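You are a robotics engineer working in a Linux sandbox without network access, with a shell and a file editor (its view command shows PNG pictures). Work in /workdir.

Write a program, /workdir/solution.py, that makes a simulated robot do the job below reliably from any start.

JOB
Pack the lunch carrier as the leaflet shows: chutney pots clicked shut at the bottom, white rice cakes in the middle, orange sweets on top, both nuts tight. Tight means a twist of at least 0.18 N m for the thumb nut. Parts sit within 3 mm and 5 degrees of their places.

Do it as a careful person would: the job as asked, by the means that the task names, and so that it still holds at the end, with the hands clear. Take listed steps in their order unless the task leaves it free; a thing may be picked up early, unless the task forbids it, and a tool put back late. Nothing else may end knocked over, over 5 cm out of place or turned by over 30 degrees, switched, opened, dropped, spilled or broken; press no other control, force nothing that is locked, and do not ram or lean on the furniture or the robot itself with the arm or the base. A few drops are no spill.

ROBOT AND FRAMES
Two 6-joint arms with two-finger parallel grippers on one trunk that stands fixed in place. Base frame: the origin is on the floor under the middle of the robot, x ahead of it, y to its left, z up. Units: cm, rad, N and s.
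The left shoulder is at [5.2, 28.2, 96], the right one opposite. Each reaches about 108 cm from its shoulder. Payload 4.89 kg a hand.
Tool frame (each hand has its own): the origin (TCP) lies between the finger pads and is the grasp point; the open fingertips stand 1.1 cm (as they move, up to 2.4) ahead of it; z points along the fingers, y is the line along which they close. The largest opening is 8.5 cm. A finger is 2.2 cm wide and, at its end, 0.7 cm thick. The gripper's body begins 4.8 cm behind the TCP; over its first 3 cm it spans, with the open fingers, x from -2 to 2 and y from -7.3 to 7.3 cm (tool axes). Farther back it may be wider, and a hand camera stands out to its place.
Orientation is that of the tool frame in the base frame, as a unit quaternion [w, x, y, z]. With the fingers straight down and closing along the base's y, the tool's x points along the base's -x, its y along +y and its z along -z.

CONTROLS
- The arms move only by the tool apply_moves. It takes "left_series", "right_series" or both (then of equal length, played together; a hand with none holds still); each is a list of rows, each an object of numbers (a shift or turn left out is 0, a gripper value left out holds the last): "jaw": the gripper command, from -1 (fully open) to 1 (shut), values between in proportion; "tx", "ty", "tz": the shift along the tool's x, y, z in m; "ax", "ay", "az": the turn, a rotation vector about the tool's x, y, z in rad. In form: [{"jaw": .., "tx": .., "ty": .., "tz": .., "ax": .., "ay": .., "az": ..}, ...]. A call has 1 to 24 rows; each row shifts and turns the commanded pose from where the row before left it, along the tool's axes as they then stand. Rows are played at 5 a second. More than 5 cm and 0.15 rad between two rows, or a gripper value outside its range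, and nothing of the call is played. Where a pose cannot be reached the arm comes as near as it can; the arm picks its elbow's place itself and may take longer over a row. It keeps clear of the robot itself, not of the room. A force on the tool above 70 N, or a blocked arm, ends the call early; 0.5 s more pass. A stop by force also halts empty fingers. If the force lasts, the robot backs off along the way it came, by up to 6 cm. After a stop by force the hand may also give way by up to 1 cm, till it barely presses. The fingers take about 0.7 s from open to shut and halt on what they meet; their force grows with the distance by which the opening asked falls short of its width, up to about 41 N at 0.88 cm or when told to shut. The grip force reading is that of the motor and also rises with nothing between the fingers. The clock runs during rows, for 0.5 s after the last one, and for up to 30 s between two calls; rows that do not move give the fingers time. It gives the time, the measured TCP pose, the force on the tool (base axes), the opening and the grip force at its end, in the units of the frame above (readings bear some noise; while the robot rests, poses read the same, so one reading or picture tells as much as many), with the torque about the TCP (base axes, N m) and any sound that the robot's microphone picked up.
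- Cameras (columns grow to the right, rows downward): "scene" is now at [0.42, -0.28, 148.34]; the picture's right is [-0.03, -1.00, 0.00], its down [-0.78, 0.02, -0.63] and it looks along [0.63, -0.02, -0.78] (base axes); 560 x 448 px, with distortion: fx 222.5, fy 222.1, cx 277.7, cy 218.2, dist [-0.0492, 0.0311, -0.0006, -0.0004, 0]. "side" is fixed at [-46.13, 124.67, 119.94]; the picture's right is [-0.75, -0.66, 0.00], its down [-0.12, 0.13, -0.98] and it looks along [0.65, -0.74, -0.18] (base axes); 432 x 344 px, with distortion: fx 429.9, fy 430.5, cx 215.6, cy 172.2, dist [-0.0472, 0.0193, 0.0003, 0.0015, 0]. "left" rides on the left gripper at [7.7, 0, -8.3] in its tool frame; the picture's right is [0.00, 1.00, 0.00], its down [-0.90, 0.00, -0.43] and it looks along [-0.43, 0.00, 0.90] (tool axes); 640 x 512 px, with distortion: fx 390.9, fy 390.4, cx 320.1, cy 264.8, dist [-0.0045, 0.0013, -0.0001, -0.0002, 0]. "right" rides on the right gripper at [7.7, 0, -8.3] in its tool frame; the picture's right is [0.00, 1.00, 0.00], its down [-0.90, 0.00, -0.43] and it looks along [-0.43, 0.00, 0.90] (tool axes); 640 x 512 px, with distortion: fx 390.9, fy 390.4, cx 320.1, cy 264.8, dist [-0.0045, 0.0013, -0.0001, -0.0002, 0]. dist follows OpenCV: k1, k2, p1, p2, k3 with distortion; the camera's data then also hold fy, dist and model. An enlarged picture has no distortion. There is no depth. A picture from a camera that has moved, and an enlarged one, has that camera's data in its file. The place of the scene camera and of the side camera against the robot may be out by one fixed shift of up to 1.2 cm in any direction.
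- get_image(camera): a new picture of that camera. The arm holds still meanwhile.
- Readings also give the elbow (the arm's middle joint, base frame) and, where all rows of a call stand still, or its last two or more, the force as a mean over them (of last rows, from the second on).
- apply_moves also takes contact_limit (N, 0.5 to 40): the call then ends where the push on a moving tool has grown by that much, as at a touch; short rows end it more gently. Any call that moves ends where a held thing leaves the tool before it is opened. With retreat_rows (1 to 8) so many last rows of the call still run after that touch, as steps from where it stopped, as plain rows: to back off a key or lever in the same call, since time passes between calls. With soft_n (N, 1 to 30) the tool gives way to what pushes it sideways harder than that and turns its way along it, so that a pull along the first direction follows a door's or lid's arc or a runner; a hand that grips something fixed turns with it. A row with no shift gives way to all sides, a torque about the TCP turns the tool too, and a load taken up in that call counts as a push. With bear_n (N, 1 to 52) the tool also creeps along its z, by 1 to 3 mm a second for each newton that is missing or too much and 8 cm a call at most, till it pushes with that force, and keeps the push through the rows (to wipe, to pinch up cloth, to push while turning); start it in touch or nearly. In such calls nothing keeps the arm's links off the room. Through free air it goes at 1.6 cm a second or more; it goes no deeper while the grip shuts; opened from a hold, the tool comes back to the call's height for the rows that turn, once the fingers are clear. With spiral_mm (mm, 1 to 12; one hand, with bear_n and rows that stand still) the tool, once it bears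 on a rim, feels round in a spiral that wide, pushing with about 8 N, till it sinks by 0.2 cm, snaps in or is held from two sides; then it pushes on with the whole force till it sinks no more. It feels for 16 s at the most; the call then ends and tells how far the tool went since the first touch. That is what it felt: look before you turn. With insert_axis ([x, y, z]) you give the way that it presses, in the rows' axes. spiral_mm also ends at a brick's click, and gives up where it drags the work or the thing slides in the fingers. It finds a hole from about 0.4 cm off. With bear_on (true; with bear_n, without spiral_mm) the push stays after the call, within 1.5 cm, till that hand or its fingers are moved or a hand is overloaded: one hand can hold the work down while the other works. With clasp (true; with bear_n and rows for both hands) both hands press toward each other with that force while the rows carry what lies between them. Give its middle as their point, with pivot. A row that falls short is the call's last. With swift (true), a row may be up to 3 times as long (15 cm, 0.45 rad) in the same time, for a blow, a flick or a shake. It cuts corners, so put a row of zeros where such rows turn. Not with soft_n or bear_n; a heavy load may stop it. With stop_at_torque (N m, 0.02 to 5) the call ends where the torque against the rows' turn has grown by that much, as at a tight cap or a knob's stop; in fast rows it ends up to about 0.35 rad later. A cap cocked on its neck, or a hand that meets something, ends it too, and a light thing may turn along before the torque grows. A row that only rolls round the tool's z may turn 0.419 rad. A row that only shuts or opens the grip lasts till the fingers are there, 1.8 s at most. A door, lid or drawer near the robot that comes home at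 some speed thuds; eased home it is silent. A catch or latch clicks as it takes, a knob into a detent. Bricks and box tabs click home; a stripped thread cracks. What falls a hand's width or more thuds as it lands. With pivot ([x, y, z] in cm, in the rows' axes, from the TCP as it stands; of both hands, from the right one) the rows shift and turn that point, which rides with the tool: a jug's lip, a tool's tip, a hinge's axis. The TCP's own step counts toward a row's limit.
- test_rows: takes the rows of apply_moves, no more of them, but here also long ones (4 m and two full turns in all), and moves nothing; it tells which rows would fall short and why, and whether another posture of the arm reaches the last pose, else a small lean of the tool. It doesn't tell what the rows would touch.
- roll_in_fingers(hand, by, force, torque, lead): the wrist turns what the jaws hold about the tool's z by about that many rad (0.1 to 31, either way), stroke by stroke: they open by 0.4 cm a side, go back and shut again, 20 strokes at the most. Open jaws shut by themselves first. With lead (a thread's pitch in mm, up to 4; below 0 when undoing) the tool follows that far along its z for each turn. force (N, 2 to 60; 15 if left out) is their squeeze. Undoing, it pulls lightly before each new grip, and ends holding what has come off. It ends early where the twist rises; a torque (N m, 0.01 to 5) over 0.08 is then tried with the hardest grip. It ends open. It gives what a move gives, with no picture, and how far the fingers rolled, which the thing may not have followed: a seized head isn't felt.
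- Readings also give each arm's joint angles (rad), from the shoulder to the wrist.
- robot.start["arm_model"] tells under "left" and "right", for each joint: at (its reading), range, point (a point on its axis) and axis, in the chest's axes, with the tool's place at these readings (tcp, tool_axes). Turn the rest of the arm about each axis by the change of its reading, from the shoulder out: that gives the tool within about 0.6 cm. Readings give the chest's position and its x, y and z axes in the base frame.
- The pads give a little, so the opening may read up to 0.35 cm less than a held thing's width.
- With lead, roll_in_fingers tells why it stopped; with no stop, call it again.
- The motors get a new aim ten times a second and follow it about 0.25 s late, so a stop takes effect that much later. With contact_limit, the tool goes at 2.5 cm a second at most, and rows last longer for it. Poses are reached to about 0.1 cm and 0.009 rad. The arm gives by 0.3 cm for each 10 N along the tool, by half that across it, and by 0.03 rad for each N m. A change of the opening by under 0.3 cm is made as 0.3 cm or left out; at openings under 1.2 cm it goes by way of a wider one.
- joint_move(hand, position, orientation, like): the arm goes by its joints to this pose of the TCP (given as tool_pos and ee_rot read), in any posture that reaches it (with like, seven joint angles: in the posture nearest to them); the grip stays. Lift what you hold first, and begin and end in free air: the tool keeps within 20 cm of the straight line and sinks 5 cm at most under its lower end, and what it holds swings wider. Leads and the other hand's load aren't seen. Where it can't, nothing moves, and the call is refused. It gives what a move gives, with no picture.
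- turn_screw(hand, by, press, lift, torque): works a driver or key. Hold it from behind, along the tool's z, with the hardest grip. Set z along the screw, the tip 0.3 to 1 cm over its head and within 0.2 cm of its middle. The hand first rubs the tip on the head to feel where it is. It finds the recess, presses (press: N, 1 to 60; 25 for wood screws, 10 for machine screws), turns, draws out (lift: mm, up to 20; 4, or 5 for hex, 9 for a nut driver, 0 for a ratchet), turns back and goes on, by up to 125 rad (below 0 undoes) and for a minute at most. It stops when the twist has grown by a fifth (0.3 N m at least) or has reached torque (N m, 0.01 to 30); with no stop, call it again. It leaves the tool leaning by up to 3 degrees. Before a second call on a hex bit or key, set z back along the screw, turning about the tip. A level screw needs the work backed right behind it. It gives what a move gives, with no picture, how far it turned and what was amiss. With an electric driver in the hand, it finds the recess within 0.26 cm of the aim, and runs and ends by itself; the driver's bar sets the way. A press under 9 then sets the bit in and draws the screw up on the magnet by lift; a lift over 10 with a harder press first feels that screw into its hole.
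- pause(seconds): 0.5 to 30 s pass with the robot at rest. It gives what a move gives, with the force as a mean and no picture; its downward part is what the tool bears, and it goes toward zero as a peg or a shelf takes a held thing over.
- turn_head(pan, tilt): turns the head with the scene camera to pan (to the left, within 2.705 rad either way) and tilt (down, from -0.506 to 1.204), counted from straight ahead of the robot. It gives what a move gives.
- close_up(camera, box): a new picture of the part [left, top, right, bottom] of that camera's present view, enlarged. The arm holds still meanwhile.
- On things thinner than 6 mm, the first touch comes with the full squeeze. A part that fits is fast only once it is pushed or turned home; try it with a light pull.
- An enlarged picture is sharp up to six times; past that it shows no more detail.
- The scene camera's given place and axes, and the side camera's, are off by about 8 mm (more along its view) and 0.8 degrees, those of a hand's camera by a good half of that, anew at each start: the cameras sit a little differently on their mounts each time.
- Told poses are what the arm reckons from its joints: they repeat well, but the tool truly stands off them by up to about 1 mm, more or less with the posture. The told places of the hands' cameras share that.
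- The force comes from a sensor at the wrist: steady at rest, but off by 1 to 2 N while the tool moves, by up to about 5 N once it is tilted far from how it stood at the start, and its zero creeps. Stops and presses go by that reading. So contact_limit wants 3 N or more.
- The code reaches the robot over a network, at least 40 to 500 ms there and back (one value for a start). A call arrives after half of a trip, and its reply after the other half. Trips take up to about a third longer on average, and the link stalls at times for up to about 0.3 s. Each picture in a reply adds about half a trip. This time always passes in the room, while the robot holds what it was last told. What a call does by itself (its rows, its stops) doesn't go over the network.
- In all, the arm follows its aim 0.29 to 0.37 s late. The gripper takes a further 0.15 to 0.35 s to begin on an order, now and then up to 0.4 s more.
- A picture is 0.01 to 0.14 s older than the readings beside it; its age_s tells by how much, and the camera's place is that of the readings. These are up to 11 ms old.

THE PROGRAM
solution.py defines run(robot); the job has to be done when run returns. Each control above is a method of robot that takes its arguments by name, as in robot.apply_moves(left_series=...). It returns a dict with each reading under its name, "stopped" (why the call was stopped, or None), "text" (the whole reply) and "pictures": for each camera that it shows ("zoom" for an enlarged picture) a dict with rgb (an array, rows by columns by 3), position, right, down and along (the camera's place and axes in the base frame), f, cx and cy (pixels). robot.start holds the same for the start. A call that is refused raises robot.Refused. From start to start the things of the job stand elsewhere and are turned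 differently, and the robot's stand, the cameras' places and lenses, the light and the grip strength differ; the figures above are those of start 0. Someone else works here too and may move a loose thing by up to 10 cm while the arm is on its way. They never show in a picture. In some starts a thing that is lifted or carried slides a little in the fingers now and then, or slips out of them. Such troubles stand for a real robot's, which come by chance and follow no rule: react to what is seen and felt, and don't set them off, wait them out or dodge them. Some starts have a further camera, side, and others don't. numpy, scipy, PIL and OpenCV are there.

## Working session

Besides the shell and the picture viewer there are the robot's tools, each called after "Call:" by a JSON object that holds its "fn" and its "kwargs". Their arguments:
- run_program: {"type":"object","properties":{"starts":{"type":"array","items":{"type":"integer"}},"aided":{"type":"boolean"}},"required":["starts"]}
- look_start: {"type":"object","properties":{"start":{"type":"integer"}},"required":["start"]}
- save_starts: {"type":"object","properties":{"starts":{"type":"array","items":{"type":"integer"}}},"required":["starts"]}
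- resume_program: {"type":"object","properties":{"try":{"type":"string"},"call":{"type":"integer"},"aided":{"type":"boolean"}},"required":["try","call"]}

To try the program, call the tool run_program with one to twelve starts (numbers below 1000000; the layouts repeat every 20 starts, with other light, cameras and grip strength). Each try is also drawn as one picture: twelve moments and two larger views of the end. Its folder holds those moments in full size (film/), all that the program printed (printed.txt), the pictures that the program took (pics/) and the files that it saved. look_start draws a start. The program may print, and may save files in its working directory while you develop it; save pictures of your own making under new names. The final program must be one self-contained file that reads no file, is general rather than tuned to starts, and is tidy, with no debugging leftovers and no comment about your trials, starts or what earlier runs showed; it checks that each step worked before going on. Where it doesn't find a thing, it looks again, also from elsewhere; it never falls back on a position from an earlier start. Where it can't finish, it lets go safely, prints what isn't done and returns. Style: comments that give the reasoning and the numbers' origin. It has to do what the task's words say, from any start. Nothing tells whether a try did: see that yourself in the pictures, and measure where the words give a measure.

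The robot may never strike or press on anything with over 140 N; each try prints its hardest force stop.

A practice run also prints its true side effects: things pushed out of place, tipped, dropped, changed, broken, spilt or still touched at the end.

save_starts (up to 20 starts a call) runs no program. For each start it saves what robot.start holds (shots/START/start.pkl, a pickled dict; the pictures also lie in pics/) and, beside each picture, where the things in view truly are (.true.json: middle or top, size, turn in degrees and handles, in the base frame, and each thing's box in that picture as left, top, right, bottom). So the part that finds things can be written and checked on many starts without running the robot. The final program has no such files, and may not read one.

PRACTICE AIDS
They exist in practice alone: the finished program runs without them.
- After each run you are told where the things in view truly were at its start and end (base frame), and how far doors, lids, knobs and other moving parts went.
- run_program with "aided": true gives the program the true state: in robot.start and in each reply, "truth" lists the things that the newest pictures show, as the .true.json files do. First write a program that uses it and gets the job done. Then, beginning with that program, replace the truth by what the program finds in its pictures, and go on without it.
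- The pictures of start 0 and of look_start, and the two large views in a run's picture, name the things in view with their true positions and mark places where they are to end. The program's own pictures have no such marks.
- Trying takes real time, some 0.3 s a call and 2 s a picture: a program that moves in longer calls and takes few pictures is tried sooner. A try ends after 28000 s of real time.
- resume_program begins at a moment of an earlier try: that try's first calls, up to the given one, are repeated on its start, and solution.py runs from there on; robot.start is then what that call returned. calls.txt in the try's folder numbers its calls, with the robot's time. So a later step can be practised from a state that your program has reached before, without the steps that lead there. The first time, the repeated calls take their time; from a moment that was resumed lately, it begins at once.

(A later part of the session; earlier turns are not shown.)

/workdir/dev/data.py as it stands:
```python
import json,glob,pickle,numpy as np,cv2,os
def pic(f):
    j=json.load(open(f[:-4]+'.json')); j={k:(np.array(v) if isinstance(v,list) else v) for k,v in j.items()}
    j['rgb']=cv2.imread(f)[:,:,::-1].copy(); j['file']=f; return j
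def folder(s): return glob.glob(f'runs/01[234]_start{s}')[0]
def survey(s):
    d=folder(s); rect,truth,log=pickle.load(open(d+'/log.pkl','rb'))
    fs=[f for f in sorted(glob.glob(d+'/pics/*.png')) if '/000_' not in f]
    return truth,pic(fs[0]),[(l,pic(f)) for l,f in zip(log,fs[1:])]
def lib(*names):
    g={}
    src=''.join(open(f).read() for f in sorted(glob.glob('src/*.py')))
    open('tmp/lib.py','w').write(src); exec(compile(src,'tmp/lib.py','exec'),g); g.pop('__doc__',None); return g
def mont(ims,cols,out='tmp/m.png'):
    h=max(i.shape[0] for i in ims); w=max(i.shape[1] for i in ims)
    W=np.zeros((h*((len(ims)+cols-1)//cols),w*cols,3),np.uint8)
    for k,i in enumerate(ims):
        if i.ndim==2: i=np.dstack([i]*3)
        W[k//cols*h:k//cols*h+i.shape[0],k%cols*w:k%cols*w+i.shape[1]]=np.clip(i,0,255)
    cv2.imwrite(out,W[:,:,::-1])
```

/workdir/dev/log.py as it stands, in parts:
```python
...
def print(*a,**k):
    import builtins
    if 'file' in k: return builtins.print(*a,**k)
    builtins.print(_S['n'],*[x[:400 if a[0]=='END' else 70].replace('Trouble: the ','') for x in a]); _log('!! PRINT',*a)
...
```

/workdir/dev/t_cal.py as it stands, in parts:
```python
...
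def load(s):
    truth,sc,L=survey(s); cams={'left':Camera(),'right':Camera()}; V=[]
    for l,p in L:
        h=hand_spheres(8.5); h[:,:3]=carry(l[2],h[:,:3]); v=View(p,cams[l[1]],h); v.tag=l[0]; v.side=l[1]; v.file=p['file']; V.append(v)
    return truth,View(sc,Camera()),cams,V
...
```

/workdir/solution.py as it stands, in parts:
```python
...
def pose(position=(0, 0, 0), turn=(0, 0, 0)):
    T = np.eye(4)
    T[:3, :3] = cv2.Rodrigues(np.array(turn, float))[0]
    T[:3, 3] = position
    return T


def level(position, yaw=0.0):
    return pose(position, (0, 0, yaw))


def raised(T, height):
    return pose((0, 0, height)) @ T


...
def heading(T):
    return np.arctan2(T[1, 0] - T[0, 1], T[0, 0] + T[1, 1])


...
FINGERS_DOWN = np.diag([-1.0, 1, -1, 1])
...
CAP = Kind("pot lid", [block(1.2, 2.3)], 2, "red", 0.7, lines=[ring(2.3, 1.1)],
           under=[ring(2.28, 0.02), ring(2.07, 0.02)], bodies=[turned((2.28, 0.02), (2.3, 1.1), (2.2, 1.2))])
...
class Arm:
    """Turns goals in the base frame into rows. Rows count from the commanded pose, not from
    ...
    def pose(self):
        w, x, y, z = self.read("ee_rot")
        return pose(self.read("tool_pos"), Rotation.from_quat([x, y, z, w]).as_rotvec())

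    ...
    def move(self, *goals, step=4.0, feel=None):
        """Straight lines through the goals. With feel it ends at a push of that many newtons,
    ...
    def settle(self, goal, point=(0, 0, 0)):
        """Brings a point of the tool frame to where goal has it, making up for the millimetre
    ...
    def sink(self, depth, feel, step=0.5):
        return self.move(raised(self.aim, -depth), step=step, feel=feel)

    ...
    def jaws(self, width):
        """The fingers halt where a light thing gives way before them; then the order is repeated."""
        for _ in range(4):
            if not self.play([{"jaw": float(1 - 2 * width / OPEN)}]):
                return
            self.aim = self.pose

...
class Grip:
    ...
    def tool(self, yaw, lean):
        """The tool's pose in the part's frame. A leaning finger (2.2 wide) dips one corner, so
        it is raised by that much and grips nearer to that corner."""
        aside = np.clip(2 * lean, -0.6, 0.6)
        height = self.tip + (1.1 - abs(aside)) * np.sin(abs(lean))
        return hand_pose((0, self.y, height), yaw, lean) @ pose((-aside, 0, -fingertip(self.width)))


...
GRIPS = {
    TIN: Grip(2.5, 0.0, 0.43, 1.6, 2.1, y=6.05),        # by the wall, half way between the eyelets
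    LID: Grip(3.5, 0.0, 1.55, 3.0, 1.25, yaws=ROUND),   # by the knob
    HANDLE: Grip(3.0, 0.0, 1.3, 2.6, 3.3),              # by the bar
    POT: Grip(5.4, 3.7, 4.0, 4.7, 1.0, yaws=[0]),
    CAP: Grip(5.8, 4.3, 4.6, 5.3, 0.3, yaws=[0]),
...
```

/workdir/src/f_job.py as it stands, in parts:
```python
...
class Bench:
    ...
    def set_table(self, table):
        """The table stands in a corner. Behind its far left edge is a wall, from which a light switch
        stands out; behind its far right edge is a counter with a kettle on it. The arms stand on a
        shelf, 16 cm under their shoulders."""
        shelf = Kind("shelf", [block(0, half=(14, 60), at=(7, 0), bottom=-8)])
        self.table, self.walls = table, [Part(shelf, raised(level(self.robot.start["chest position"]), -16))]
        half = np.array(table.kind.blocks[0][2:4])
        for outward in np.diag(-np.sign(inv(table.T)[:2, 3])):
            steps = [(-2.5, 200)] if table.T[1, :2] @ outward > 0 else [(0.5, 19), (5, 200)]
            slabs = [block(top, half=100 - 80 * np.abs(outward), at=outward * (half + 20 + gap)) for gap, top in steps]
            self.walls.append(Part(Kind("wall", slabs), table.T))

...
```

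View /workdir/runs/051_start68/film.png

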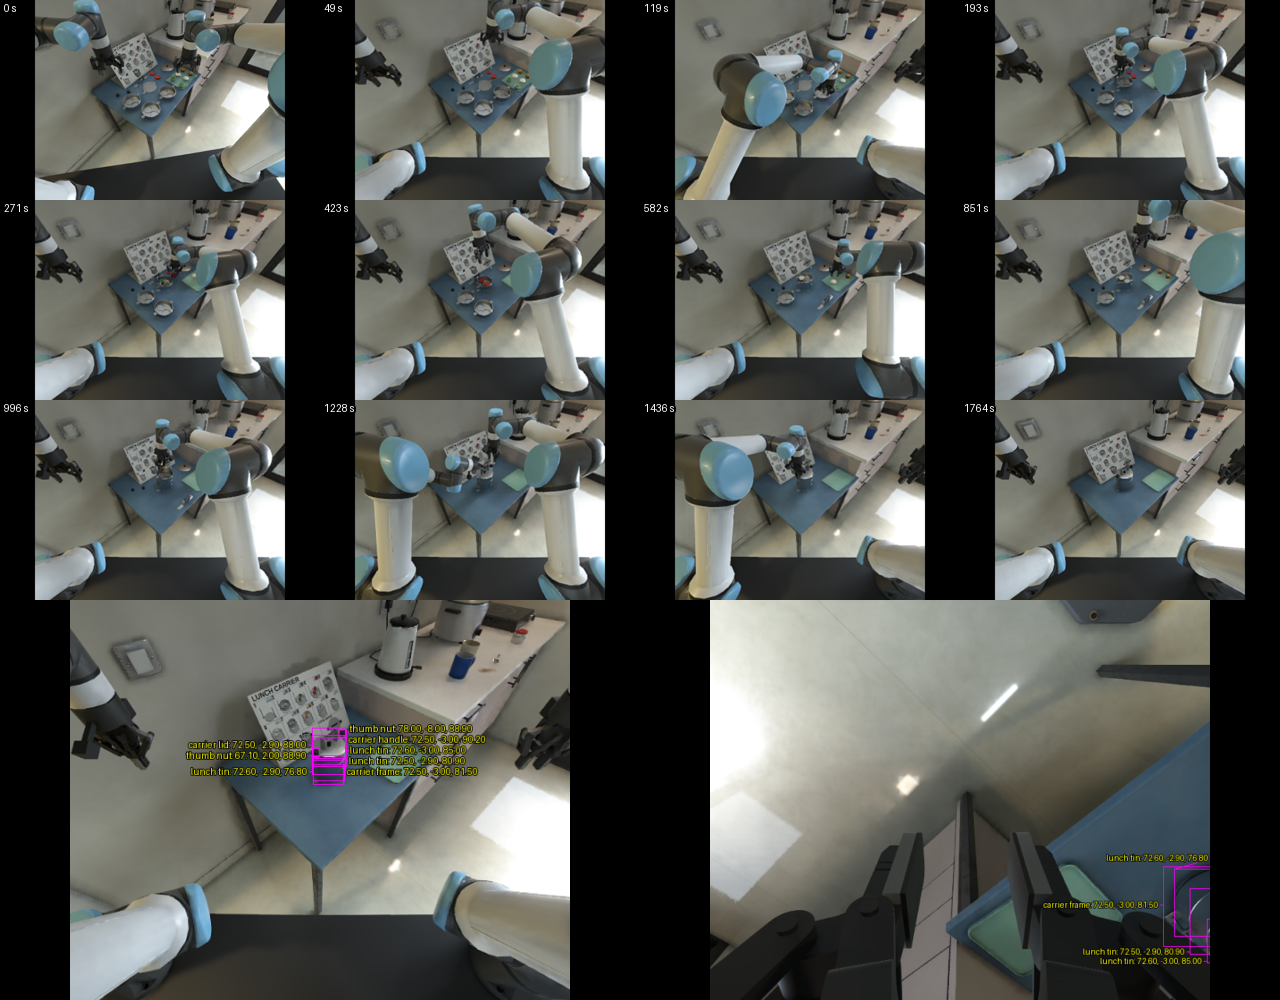

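```bash
cd /workdir && cat > dev/mp.py <<'E'
import sys; sys.path.insert(0,'dev')
from data import *
run,a,b=sys.argv[1],int(sys.argv[2]),int(sys.argv[3]); ims=[]
for f in sorted(glob.glob(f'runs/{run}/pics/*.png')):
    n=int(os.path.basename(f).split('_')[0])
    if a<=n<=b:
        p=pic(f)
        if len(sys.argv)>4 and p['position'][2]>float(sys.argv[4]): continue
        im=cv2.resize(p['rgb'],None,fx=.4,fy=.4,interpolation=cv2.INTER_AREA); cv2.putText(im,'%d z%.1f'%(n,p['position'][2]),(2,14),0,.5,(255,255,0),1); ims.append(im)
mont(ims,6)
E
python3 dev/mp.py 051_start68 125 260; grep -h "pot lid" runs/050_start*/log.txt | grep -E "confirm pot lid q (0.9|1.0). c (1|0.[5-9])" | sed -E 's/.*err \[.* +([-0-9.]+) *\] tilt.*/\1/' | sort | uniq -c
```

```text
      2 -0.
      1 -0.01
      1 -0.02
      9 -0.03
      2 0.
     11 0.01
      9 0.07
      3 0.08
      3 0.09
      5 0.1
     22 0.11
      1 0.14
```

View /workdir/tmp/m.png

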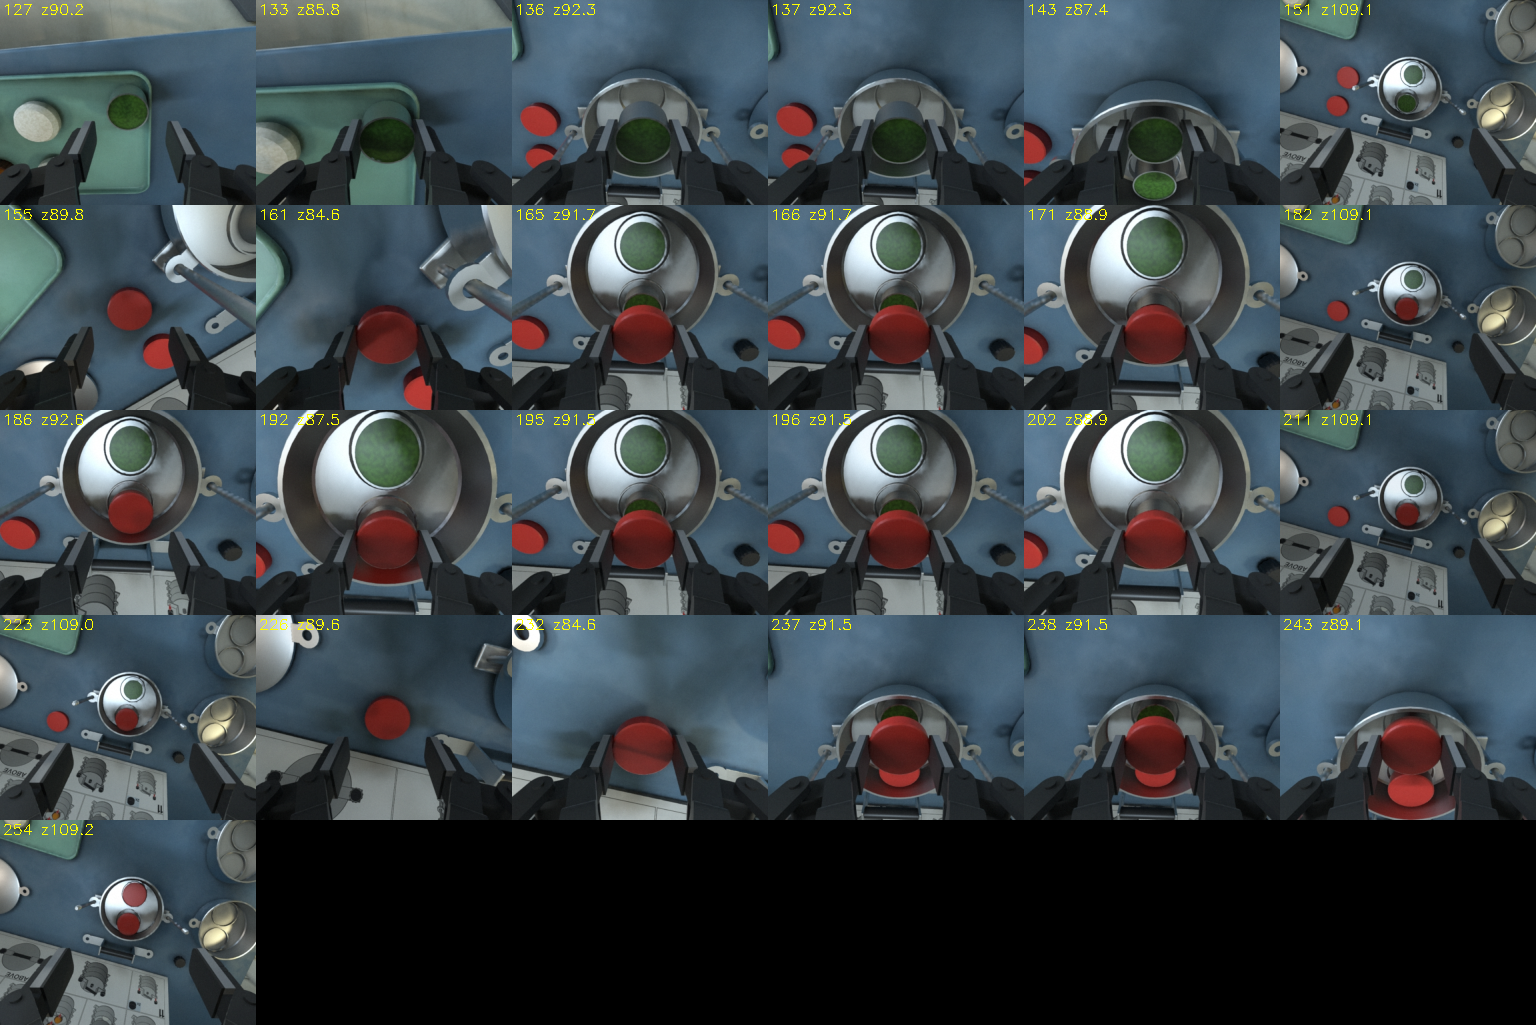

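```bash
cd /workdir && python3 dev/mp.py 051_start68 254 420; sed -n '211,224p;254,272p' runs/051_start68/calls.txt | tr '\n' ';'
```

```text
211 389.2 s apply_moves;212 390.4 s apply_moves;213 391.6 s apply_moves;214 393.1 s apply_moves;215 395.6 s apply_moves;216 397.0 s apply_moves;217 398.9 s apply_moves;218 401.1 s apply_moves;219 402.7 s apply_moves;220 402.9 s get_image;221 405.3 s apply_moves;222 409.5 s apply_moves;223 411.0 s apply_moves;224 412.2 s apply_moves;254 468.6 s apply_moves;255 469.8 s apply_moves;256 471.0 s apply_moves;257 473.8 s apply_moves;258 475.3 s apply_moves;259 475.5 s get_image;260 477.3 s apply_moves;261 482.6 s apply_moves;262 482.8 s get_image;263 483.2 s get_image;264 484.7 s apply_moves;265 485.9 s apply_moves;266 489.0 s apply_moves;267 489.2 s get_image;268 490.6 s apply_moves;269 491.8 s apply_moves;270 493.0 s apply_moves;271 497.0 s apply_moves;272 499.9 s apply_moves;
```

View /workdir/tmp/m.png

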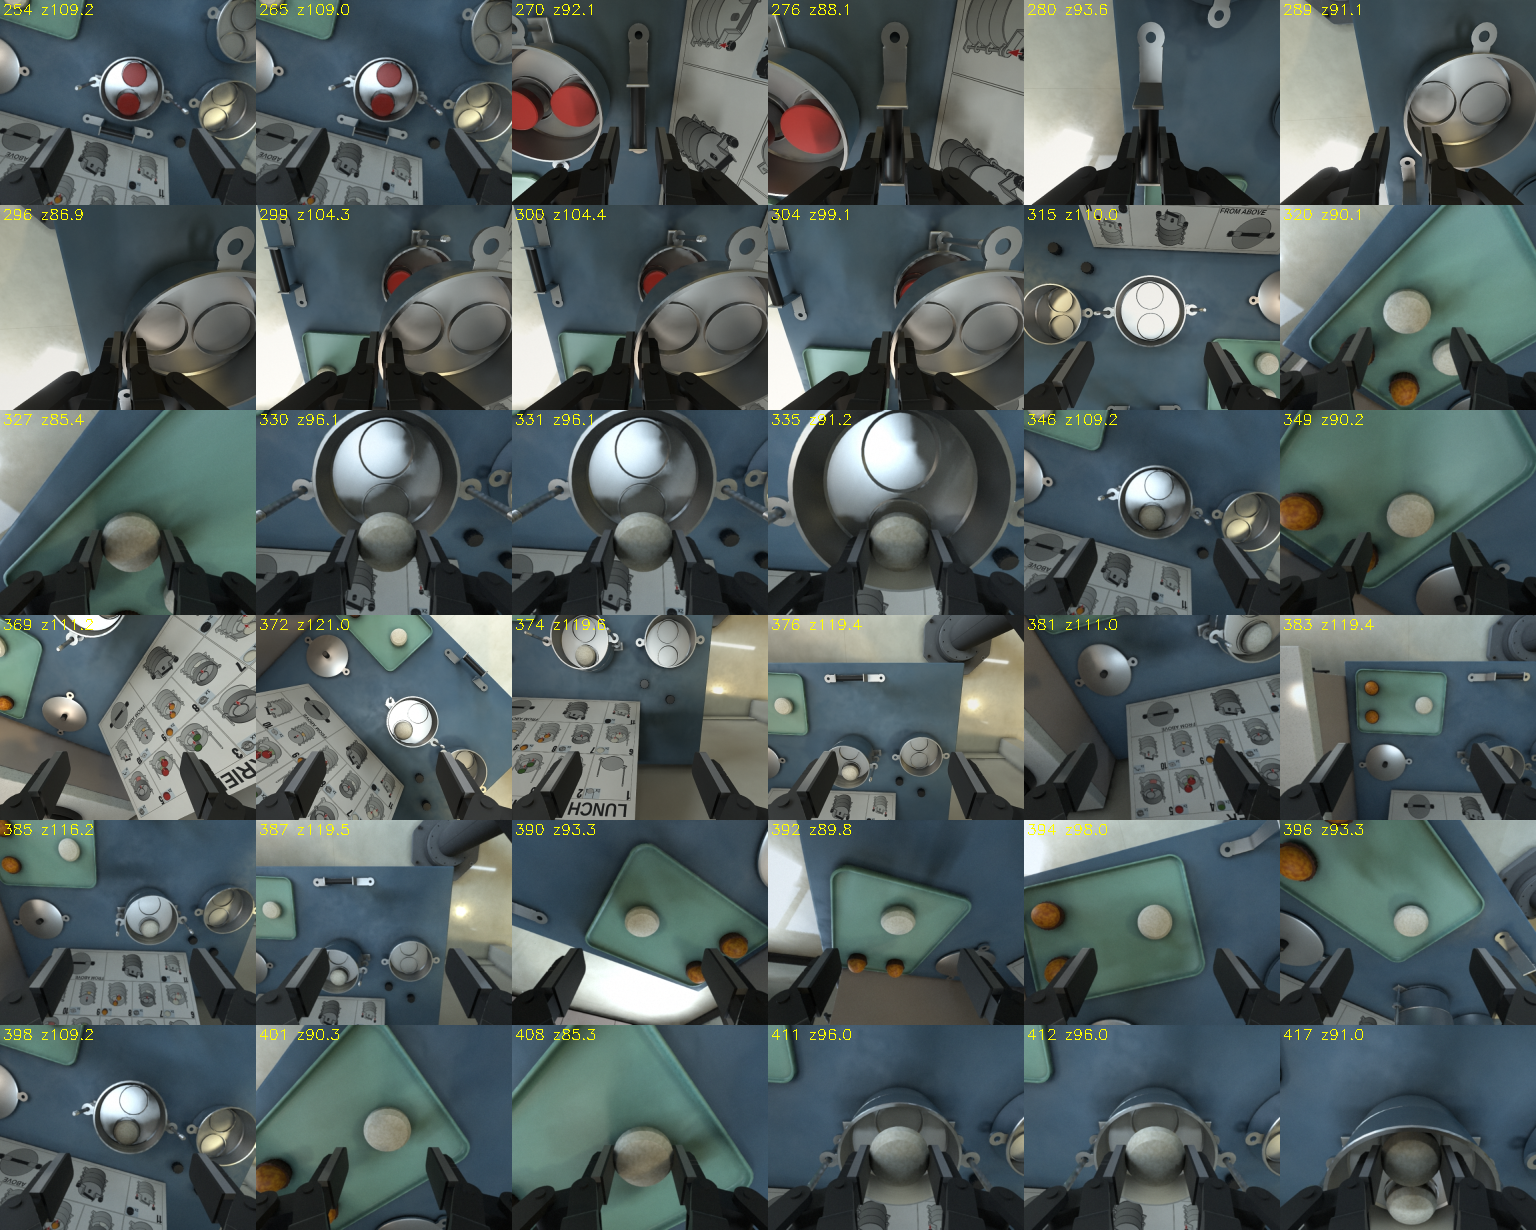

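```bash
cd /workdir && sed -n '243,259p' runs/051_start68/calls.txt | tr '\n' ';'; cp solution.py dev/final_051.py; cat src/*.py > solution.py; cat >> solution.py <<'E'

def run(robot):
    arm=Arm(robot,'right'); arm.grip=GRIPS[CAP]
    def show(tag):
        T=robot.get_image(camera='right')['truth']
        print(tag,[(t['name'][-3:],t['centre'],t['tilt']) for t in T if t['name'] in('pot lid','chutney pot')],arm.force,arm.heard,arm.pose[2,3]); return T
    T=show('start'); yaw=heading(arm.aim@FINGERS_DOWN)
    c=min((t['centre'] for t in T if t['name']=='pot lid'))
    yaw=np.radians(-43+90)
    G=level(np.subtract(c,(0,0,.6)),yaw)@arm.grip.tool(0,0)
    arm.jaws(5.4); arm.move(raised(G,20)); arm.move(raised(G,4)); arm.settle(raised(G,2)); arm.sink(2,feel=5); show('round')
    arm.jaws(4.3); arm.move(raised(arm.aim,1.5),step=.3); show('lifted')
    arm.move(raised(arm.aim,.13),step=.3); show('lifted')
    arm.move(raised(arm.aim,.13),step=.3); show('lifted')
    arm.move(raised(arm.aim,.13),step=.3); show('lifted')
E
```

```text
243 452.0 s apply_moves;244 452.2 s get_image;245 453.6 s apply_moves;246 454.8 s apply_moves;247 457.9 s apply_moves;248 460.7 s apply_moves;249 462.1 s apply_moves;250 463.9 s apply_moves;251 464.9 s apply_moves;252 467.1 s apply_moves;253 467.3 s get_image;254 468.6 s apply_moves;255 469.8 s apply_moves;256 471.0 s apply_moves;257 473.8 s apply_moves;258 475.3 s apply_moves;259 475.5 s get_image;
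```

Call:
{"fn": "resume_program", "kwargs": {"try": "051_start68", "call": 259, "aided": true}}

```text
start 68: the program ran to its end; ended at 500 s after 18 calls; force stops 0; side effects: tf tin1 is still touched; tf cap1 is still touched; picture: runs/052_start68/film.png
truly, at the start (base frame, cm): carrier frame middle [72.4, -3.0, 81.5], turned -43.0 degrees; lunch tin middle [62.2, -15.9, 76.2], turned -49.0 degrees; lunch tin middle [48.3, -2.0, 76.2], turned -49.0 degrees; lunch tin middle [57.5, 10.7, 76.2], turned -43.0 degrees; carrier lid middle [96.3, -22.4, 75.2], turned -40.0 degrees; carrier handle middle [79.8, 3.4, 76.6], turned -45.0 degrees; chutney pot middle [68.7, -28.6, 75.7], turned 82.0 degrees; rice cake middle [76.7, -34.9, 75.6], turned 133.0 degrees; sweet ball middle [82.1, -40.7, 76.0], turned 133.0 degrees; chutney pot middle [77.2, -23.6, 75.7], turned 133.0 degrees; rice cake middle [82.6, -29.4, 75.6], turned 133.0 degrees; sweet ball middle [87.9, -35.2, 76.0], turned 133.0 degrees; pot lid middle [82.9, -11.6, 74.6], turned 149.0 degrees; thumb nut middle [66.9, 21.8, 74.9], turned -125.0 degrees; pot lid middle [88.6, -7.6, 74.6], turned 131.0 degrees; thumb nut middle [69.1, 13.7, 74.9], turned 107.0 degrees
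truly, at the end (base frame, cm): carrier frame middle [72.4, -3.0, 81.5], turned -43.0 degrees; lunch tin middle [72.5, -3.0, 76.8], turned -43.0 degrees; lunch tin middle [48.2, -2.0, 76.2], turned -49.0 degrees; lunch tin middle [57.5, 10.7, 76.2], turned -43.0 degrees; carrier lid middle [96.3, -22.4, 75.2], turned -40.0 degrees; carrier handle middle [55.3, -18.2, 76.6], turned -44.0 degrees; chutney pot middle [70.6, -5.2, 78.2], turned 86.0 degrees; rice cake middle [76.7, -34.9, 75.6], turned 133.0 degrees; sweet ball middle [82.1, -40.7, 76.0], turned 133.0 degrees; chutney pot middle [74.6, -0.7, 76.3], turned -170.0 degrees; rice cake middle [82.6, -29.4, 75.6], turned 133.0 degrees; sweet ball middle [87.9, -35.2, 76.0], turned 133.0 degrees; pot lid middle [74.6, -0.7, 77.4], turned -164.0 degrees; thumb nut middle [66.9, 21.8, 74.9], turned -125.0 degrees; pot lid middle [70.5, -5.2, 79.4], turned 119.0 degrees; thumb nut middle [69.1, 13.7, 74.9], turned 107.0 degrees
start [('pot', [70.6, -5.2, 76.3], 0), ('pot', [74.6, -0.7, 76.3], 0), ('lid', [74.6, -0.7, 77.4], 0), ('lid', [70.6, -5.3, 77.5], 0)] [0.  0.3 0.2]  109.82
round [('pot', [70.6, -5.2, 76.3], 0), ('pot', [74.6, -0.7, 76.3], 0), ('lid', [74.6, -0.7, 77.4], 0), ('lid', [70.6, -5.3, 77.5], 0)] [-0.1 -0.3 -0.2]  79.36
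lifted [('pot', [70.6, -5.2, 77.8], 0), ('pot', [74.6, -0.7, 76.3], 0), ('lid', [74.6, -0.7, 77.4], 0), ('lid', [70.5, -5.2, 79.0], 0)] [ 0.9 -0.6 -0.8]  80.85
lifted [('pot', [70.6, -5.2, 77.9], 0), ('pot', [74.6, -0.7, 76.3], 0), ('lid', [74.6, -0.7, 77.4], 0), ('lid', [70.5, -5.2, 79.1], 0)] [ 0.2 -0.3 -0.5]  81.01
lifted [('pot', [70.6, -5.2, 78.0], 0), ('pot', [74.6, -0.7, 76.3], 0), ('lid', [74.6, -0.7, 77.4], 0), ('lid', [70.5, -5.2, 79.2], 0)] [ 0.2 -0.3 -0.5]  81.08
lifted [('pot', [70.6, -5.2, 78.2], 0), ('pot', [74.6, -0.7, 76.3], 0), ('lid', [74.6, -0.7, 77.4], 0), ('lid', [70.5, -5.2, 79.4], 0)] [ 0.1 -0.9 -0.6]  81.28
```

```bash
cd /workdir && cp dev/final_051.py solution.py && cat > tmp/sl.py <<'E'
import sys; sys.path.insert(0,'dev')
from data import *
ims=[]
for s in (64,65,66,67,68):
    fs=[f for f in sorted(glob.glob(f'runs/051_start{s}/pics/*.png'),key=lambda f:int(os.path.basename(f).split('_')[0])) if int(os.path.basename(f).split('_')[0])>200]
    z=[json.load(open(f[:-4]+'.json'))['position'][2] for f in fs]
    last=-99
    for i in range(len(fs)):
        if z[i]>114 and i-last>9:
            last=i; j=max(k for k in range(i) if z[k]<105)
            ex=[k for k in range(i,len(fs)) if z[k]<110][:1]
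            print(s,[os.path.basename(f)[:5] for f in fs[j-3:j+2]])
            for k in [j-3,j-2,j-1,j,ex[0],ex[0]+2]:
                im=cv2.resize(pic(fs[k])['rgb'],None,fx=.33,fy=.33,interpolation=cv2.INTER_AREA); cv2.putText(im,'%d %s z%.1f'%(s,os.path.basename(fs[k])[:3],z[k]),(2,14),0,.5,(255,255,0),1); ims.append(im)
mont(ims,6)
E
python3 tmp/sl.py
```

```text
64 ['304_l', '315_l', '321_r', '327_r', '334_l']
65 ['448_r', '459_r', '462_r', '468_r', '475_l']
66 ['338_r', '349_r', '352_r', '357_r', '364_l']
67 ['332_r', '343_r', '346_r', '351_r', '358_l']
68 ['331_r', '335_r', '346_r', '349_r', '369_l']
68 ['417_r', '427_r', '430_r', '437_r', '444_l']
68 ['461_r', '463_r', '466_r', '473_r', '479_l']
```

View /workdir/tmp/m.png

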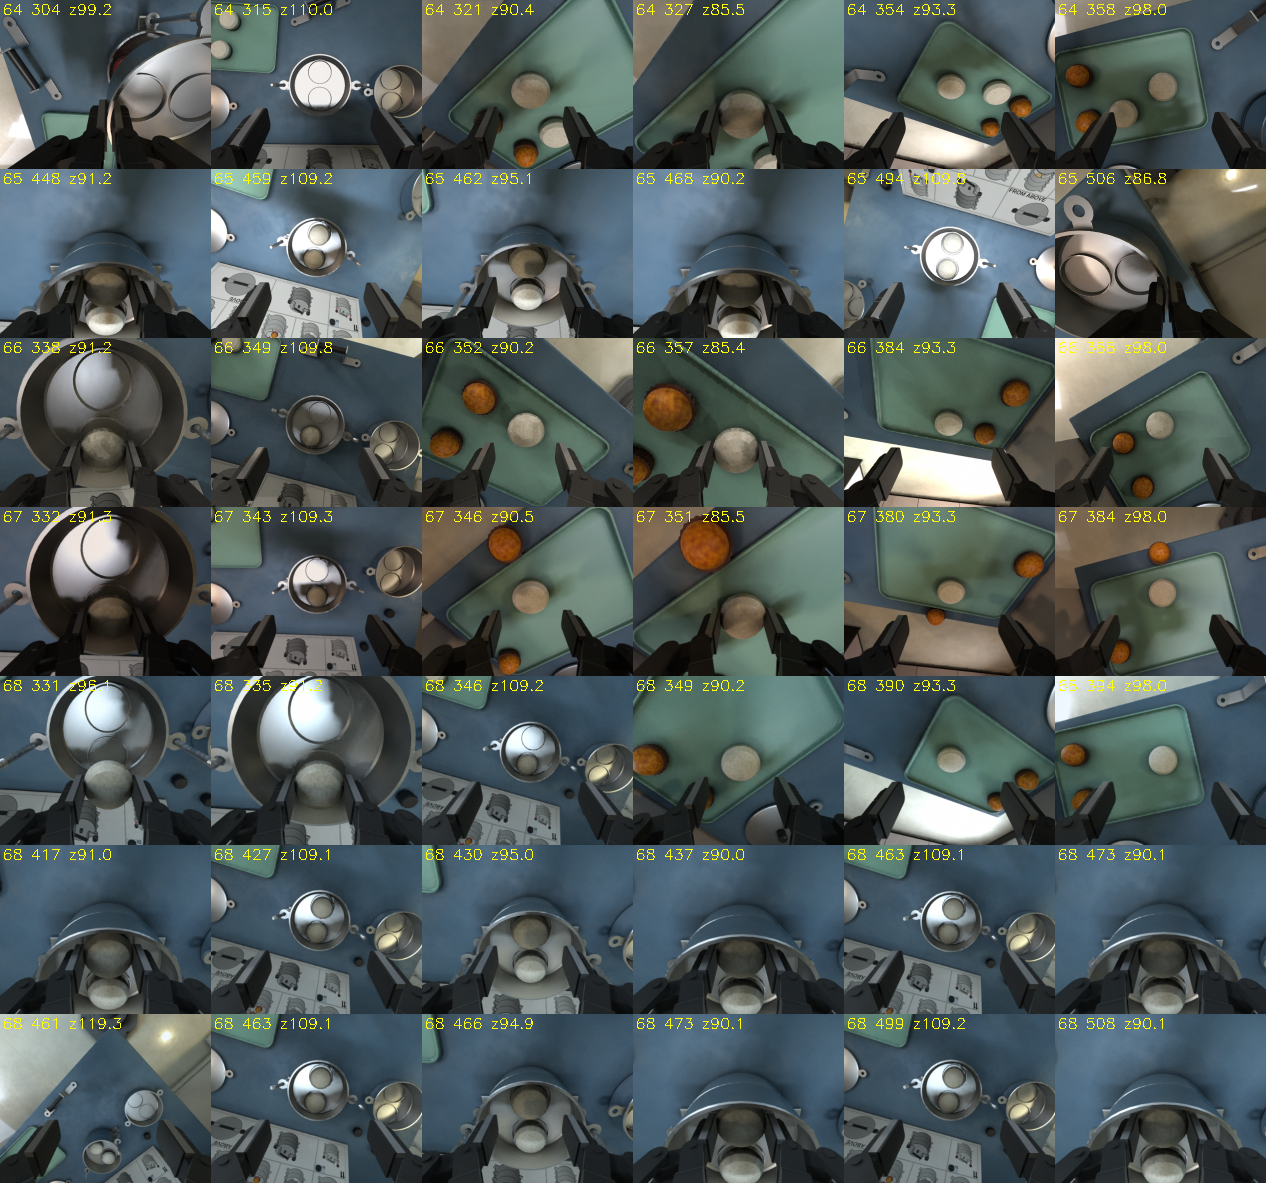

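```bash
cd /workdir && cat > dev/grips.py <<'E'
import sys,re
for kind in ('rice cake','sweet'):
  print(kind)
  for d in sys.argv[1:]:
    on=False; out=''
    for l in open(d+'/log.txt'):
        if 'fit reach' in l: on=kind in l; out+=' |'*on
        m=re.search(r' w ([\d.]+) g ([-\d.]+)',l)
        if on and m:
            w,g=map(float,m.groups())
            if w>6.5: on=False
            elif w<4.65: out+=' %.2f/%.1f'%(w,g)+'!'*('left the' in l)
    print(d[-2:],out)
E
python3 dev/grips.py runs/050_start* runs/040_start27 runs/040_start32
```

```text
rice cake
36  | 4.44/2.9 4.44/1.9 4.44/2.3 4.40/1.9 | 4.40/2.1 4.40/2.2 4.40/1.2 4.40/2.5
37  | 4.08/21.1 | 4.39/1.9 4.39/1.6 4.39/1.7 4.39/2.1 | 4.44/2.3! 4.56/20.7! 4.39/2.7 4.39/2.1 4.39/3.1 | 4.27/4.4 4.27/4.3 4.27/4.1 4.27/3.8
38  | 4.44/1.2! 4.41/1.2 4.41/1.6 4.41/1.3 4.44/1.6 | 4.41/1.8 4.32/2.0 4.32/1.7 4.32/2.3
39  | 4.11/27.9 4.40/1.3! 4.40/1.4 4.40/1.8 4.40/1.3 | 4.40/1.6! 4.37/2.0 4.37/1.9 4.37/1.8 4.37/2.4
40  | 3.85/18.8! 4.31/1.7 4.31/0.9 4.31/1.1 4.31/0.9 | 4.36/1.4 4.36/1.3 4.36/2.3 4.36/1.8
45  | 4.28/2.5 4.28/2.6 4.28/3.2 4.28/2.7 | 4.36/2.5! 4.36/2.1 4.36/2.3 4.36/1.9 4.36/2.4
46  | 4.40/2.7 4.40/2.3 4.40/1.8 4.40/2.9 | 4.44/2.2 4.44/2.1 4.44/1.8 4.44/2.2
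47  | 4.37/2.1 4.37/1.5 4.37/1.5 4.37/2.5 | 4.39/1.9 4.39/1.5 4.39/1.5 4.39/1.6
48  | 4.45/2.8 4.45/1.6 4.45/2.6 4.45/2.2 | 4.39/2.5 4.39/2.3 4.39/2.1 4.39/1.6
49  | 4.40/2.8 4.40/2.8 4.40/2.8 4.40/2.6 | 4.35/2.5 4.35/2.8 4.35/2.0 4.35/3.2
51  | 4.37/2.0 4.37/2.3 4.37/2.0 4.37/1.3 | 4.37/1.7 4.37/0.8 4.37/1.7 4.37/1.4
55  | 3.76/0.1! 4.32/1.5 4.32/1.4 4.32/1.6 4.32/2.1 | 4.40/1.6 4.40/1.6 4.40/1.6 4.40/2.1
27  | 4.40/1.5 4.40/1.7 4.40/1.8 4.40/1.8 | 4.36/1.6 4.36/1.5! 4.36/1.9 4.36/1.5 4.36/1.9 | 4.40/1.6 4.36/0.1!
32  | 4.40/2.0 4.32/0.0! | 4.35/1.2 4.35/1.6 4.35/1.4 4.35/1.4 | 4.40/1.8 4.40/1.3 4.40/1.5 4.40/1.9
sweet
36  | 4.16/2.5 4.16/2.5 4.16/2.5 4.16/2.4 | 4.16/3.3 4.16/3.2 4.16/2.6 4.16/3.0
37  | 4.15/2.1 4.15/2.5 4.15/1.6 4.15/2.9 | 4.20/2.8 4.20/2.7 4.20/3.2 4.20/2.5
38  | 4.21/2.5 4.21/2.8 4.21/3.3 4.21/3.1 | 4.21/2.9 4.15/2.4 4.15/2.1 4.15/1.8
39  | 4.11/1.6 4.11/1.8 4.11/1.9 4.11/1.8 | 4.14/2.8 4.14/2.6 4.14/3.0 4.14/2.1
40  | 4.11/1.9 4.11/2.5 4.11/1.9 4.11/1.8 | 4.16/2.1 4.16/1.4 4.16/1.7 4.16/1.2
45  | 4.21/3.0 4.21/3.1 4.21/2.7 4.18/2.8 | 4.21/3.7 4.21/3.6 4.21/3.5 4.21/3.8
46  | 4.16/2.3 4.16/3.3 4.16/2.2 4.16/2.9 | 4.16/2.9 4.16/2.7 4.16/2.9 4.16/3.2
47  | 4.21/3.0! 4.21/2.1 4.21/2.4 4.21/2.3 4.21/2.7 | 4.16/2.7 4.16/2.1 4.16/2.2 4.16/2.4
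48  | | 4.15/1.9 4.15/1.3 4.15/2.2 4.15/1.8 | 4.15/2.8 4.15/2.2 4.15/2.9 4.15/2.6
49  | 4.20/2.9 4.20/2.8 4.20/3.1 4.20/3.3 | 4.20/3.5 4.20/4.1 4.20/3.7 4.20/3.6
51  | 4.17/3.0 4.17/2.7 4.17/3.0 4.17/2.6 | 4.17/3.6 4.17/3.4 4.17/3.6 4.17/3.6 | 4.17/1.4 4.17/1.2 4.17/1.2 4.17/1.1
55  | 4.13/1.3 4.13/1.3 4.13/1.3 4.13/1.6 | 4.16/2.0 4.16/1.8 4.16/2.2 4.16/2.8
27  | 4.20/2.8 4.20/2.7 4.20/2.8 4.16/3.3 | 4.16/2.9 4.16/3.0 4.16/3.0 4.16/2.5
32  | 4.16/3.2 4.16/2.4 4.16/3.3 4.16/3.1 | 4.16/2.7 4.16/2.4 4.16/2.8 4.16/2.7
```

```bash
cd /workdir && grep -h -B2 -A6 -E "w 4.08 g 21.1|w 4.56 g 20.7|w 4.11 g 27.9|w 3.85 g 18.8|w 3.76 g 0.1" runs/050_start{37,39,40,55}/log.txt | cut -c1-170; grep -n -i -E "dent|spoil" runs/*/printed.txt | head
```

```text
 254  469.1   fit reach rice cake q 0.72 moved [-0.   -0.02  0.  ] [0. 0. 0.] err [-0.06  0.01  0.01] tilt 0
 258  475.6      apply r {'contact_limit': 5} [88.73, -28.67, 77.19] F [-0.1, -0.3, 0.9] Mz 0.02 w 6.05 g 0.1  
 259  477.0      apply r  [88.76, -28.64, 77.29] F [-0.7, -0.8, 4.1] Mz 0.03 w 4.08 g 21.1  
 259  477.0 !! TROUBLE in put the fingers missed the rice cake
 259  477.0 !! PRINT Trouble: the fingers missed the rice cake.
 259  477.0 EMPTY_HAND
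 260  478.1      apply r  [88.74, -28.67, 77.16] F [0.1, -1.1, 1.2] Mz 0.01 w 4.68 g 0.1  
 261  479.8 SURVEY
 271  501.3      apply r  [79.25, -35.67, 108.01] F [-0.9, 0.2, 0.6] Mz -0.01 w 8.52 g 0.0 thud 
--
 357  731.2      apply r {'contact_limit': 5} [79.34, -34.58, 77.91] F [0.2, -0.3, 1.2] Mz 0.0 w 5.52 g 0.0  
 358  733.4      apply r  [79.38, -34.67, 77.92] F [0.4, -0.5, -0.6] Mz -0.02 w 4.44 g 2.3  the held thing left the tool; the commanded pose i
 359  734.7      apply r  [79.38, -34.66, 77.95] F [0.1, 0.1, 1.7] Mz -0.02 w 4.56 g 20.7  the held thing left the tool; the commanded pose i
 360  735.6      apply r  [79.38, -34.66, 77.97] F [0.8, -0.5, 0.6] Mz -0.03 w 4.39 g 2.7  
 364  746.1      apply r {'contact_limit': 4} [53.4, -0.01, 77.7] F [0.0, -1.1, 0.6] Mz 0.03 w 4.39 g 2.1  
 365  748.3      apply r {'contact_limit': 3} [53.43, -0.0, 77.32] F [-0.1, -0.5, 0.7] Mz 0.02 w 4.39 g 3.1  the force on the tool changed by as much as was as
 366  749.6      apply r  [53.43, 0.01, 77.33] F [-0.2, -0.5, 0.1] Mz 0.02 w 5.57 g 0.1  
 367  751.4 EXAMINE rice cake
 369  757.1      apply r  [52.0, 4.2, 86.54] F [0.3, -0.2, -0.4] Mz 0.0 w 8.52 g 0.0  
--
 247  464.0   fit reach rice cake q 0.77 moved [0.03 0.05 0.  ] [0. 0. 0.] err [-0.04  0.04 -0.02] tilt 0
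 250  469.5      apply r {'contact_limit': 5} [75.24, -27.3, 77.25] F [-0.3, 0.9, 0.1] Mz 0.02 w 6.03 g 0.0  
 251  471.7      apply r  [75.23, -27.26, 77.32] F [-1.4, 0.7, 2.0] Mz 0.03 w 4.11 g 27.9  
 252  471.7   fit check_hold rice cake q 0.72 moved [-0.02  0.1   0.  ] [0. 0. 0.] err [-0.08  0.13 -0.02] tilt 0
 252  471.7   fit check_hold rice cake q 0.74 moved [ 0.18 -0.05 -0.23] [0. 0. 0.] err [ 0.14  0.02 -0.24] tilt 0
 253  472.6      apply r  [75.22, -27.29, 77.71] F [0.0, 1.1, -0.7] Mz -0.01 w 4.4 g 1.3  the held thing left the tool; the commanded pose i
 257  480.8   fit check_hold rice cake q 0.82 moved [ 0.01 -0.12 -0.  ] [-0. -0. -0.] err [-0.01 -0.04 -0.08] tilt 0
 257  480.8   fit check_hold rice cake q 0.76 moved [ 0.08 -0.11 -0.07] [-0. -0. -0.] err [ 0.03  0.01 -0.15] tilt 0
 258  480.8   fit follow_carrier tin q 0.90 moved [-0.01  0.02 -0.05] [0.  0.  0.1] err [-0.07  0.03 -0.06] tilt 0 yaw 0.5
--
 244  487.5   fit reach rice cake q 0.77 moved [0.05 0.   0.  ] [0. 0. 0.] err [ 0.15 -0.05  0.  ] tilt 0
 248  494.9      apply r {'contact_limit': 5} [83.28, -26.84, 77.23] F [0.2, -0.7, 0.8] Mz 0.03 w 6.05 g 0.2  
 249  497.5      apply r  [83.3, -26.81, 77.32] F [0.2, -0.6, 2.3] Mz 0.04 w 3.85 g 18.8  the held thing left the tool; the commanded pose i
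 250  498.6      apply r  [83.29, -26.81, 77.3] F [0.2, -0.7, 0.6] Mz 0.03 w 4.31 g 1.7  
 251  498.6   fit check_hold rice cake q 0.98 moved [-0.05  0.03  0.  ] [0. 0. 0.] err [ 0.09 -0.03  0.  ] tilt 0
 251  498.6   fit check_hold rice cake q 0.97 moved [-0.05  0.03 -0.  ] [0. 0. 0.] err [ 0.1  -0.03  0.  ] tilt 0
 255  507.9   fit check_hold rice cake q 0.92 moved [-0.03  0.02  0.  ] [-0.  0. -0.] err [ 0.07 -0.01  0.02] tilt 0
 255  507.9   fit check_hold rice cake q 0.92 moved [ 0.02  0.02 -0.06] [-0.  0. -0.] err [ 0.1   0.03 -0.04] tilt 0
 256  507.9   fit follow_carrier tin q 0.97 moved [ 0.05  0.05 -0.04] [ 0.  0. -0.] err [ 0.08  0.01 -0.03] tilt 0 yaw 0.5
--
 390  795.8   fit reach rice cake q 0.84 moved [0.05 0.05 0.  ] [0. 0. 0.] err [-0.02  0.07 -0.03] tilt 0
 394  803.3      apply r {'contact_limit': 5} [78.32, -26.12, 77.13] F [-0.2, 0.6, -0.5] Mz 0.0 w 6.05 g 0.1  
 395  805.9      apply r  [78.32, -26.13, 77.17] F [0.2, 0.4, -0.9] Mz -0.01 w 3.76 g 0.1  the held thing left the tool; the commanded pose i
 396  807.0      apply r  [78.32, -26.11, 77.14] F [-0.1, 0.7, -0.4] Mz -0.03 w 4.32 g 1.5  
 397  807.0   fit check_hold rice cake q 0.92 moved [-0.   -0.01  0.  ] [0. 0. 0.] err [-0.03  0.05 -0.13] tilt 0
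 397  807.0   fit check_hold rice cake q 0.92 moved [-0.   -0.01 -0.  ] [0. 0. 0.] err [-0.03  0.06 -0.13] tilt 0
 401  816.2   fit check_hold rice cake q 0.88 moved [0.   0.05 0.  ] [-0.  0. -0.] err [-0.06  0.07 -0.11] tilt 1
 401  816.2   fit check_hold rice cake q 0.87 moved [ 0.03  0.05 -0.05] [-0.  0. -0.] err [-0.04  0.1  -0.16] tilt 1
 402  816.2   fit follow_carrier tin q 0.96 moved [-0.07  0.05 -0.06] [0.  0.  0.1] err [-0.08  0.08 -0.09] tilt 0 yaw -0.3
```

```bash
cd /workdir && ls dev runs | tr '\n' ' ' | cut -c1-2500; grep -l -i cake runs/00*/printed.txt runs/01*/printed.txt | head -20
```

```text
dev: acc.py base0.py bench.py bias.py both.sh build.sh ckl.py col.py cr.py data.py fake.py final_051.py fit.py grips.py holds.py l.sh land.py lg.sh log.py m.sh map.py meas.py meas2.py meas3.py mont.py mp.py nuts.py offs.py probe.py rz.py src_040 src_043 src_050 ss.py stats.py sub.py t_cal.py t_car.py t_det.py t_sall.py t_search.py t_stock.py tr.py variants.py walk.py  runs: 002_start0 003_start0 004_start0 005_start0 006_start0 007_start0 008_start0 009_start0 010_start0 011_start0 012_start0 013_start1 013_start10 013_start2 013_start3 013_start4 013_start5 013_start6 013_start7 013_start8 013_start9 014_start11 014_start12 014_start13 014_start14 014_start15 014_start16 014_start17 014_start18 014_start19 015_start0 016_start0 017_start0 018_start0 019_start0 020_start0 021_start0 022_start0 023_start0 024_start0 025_start0 026_start0 027_start1 027_start11 027_start15 027_start17 027_start2 027_start3 028_start1 029_start1 030_start0 030_start1 030_start10 030_start11 030_start2 030_start3 030_start4 030_start5 030_start6 030_start7 030_start8 030_start9 031_start1 031_start10 031_start11 031_start2 031_start3 031_start4 031_start6 031_start7 032_start3 033_start3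 034_start3 035_start3 036_start3 037_start12 037_start13 037_start14 037_start15 037_start16 037_start17 037_start18 037_start19 037_start20 037_start25 037_start28 037_start29 038_start15 039_start17 040_start21 040_start22 040_start23 040_start24 040_start26 040_start27 040_start30 040_start31 040_start32 040_start33 040_start34 040_start35 041_start26 042_start31 043_start31 044_start31 045_start31 046_start31 047_start31 048_start31 049_start31 050_start36 050_start37 050_start38 050_start39 050_start40 050_start45 050_start46 050_start47 050_start48 050_start49 050_start51 050_start55 051_start60 051_start61 051_start62 051_start63 051_start64 051_start65 051_start66 051_start67 051_start68 051_start69 052_start68 
runs/009_start0/printed.txt
runs/018_start0/printed.txt
runs/019_start0/printed.txt
```

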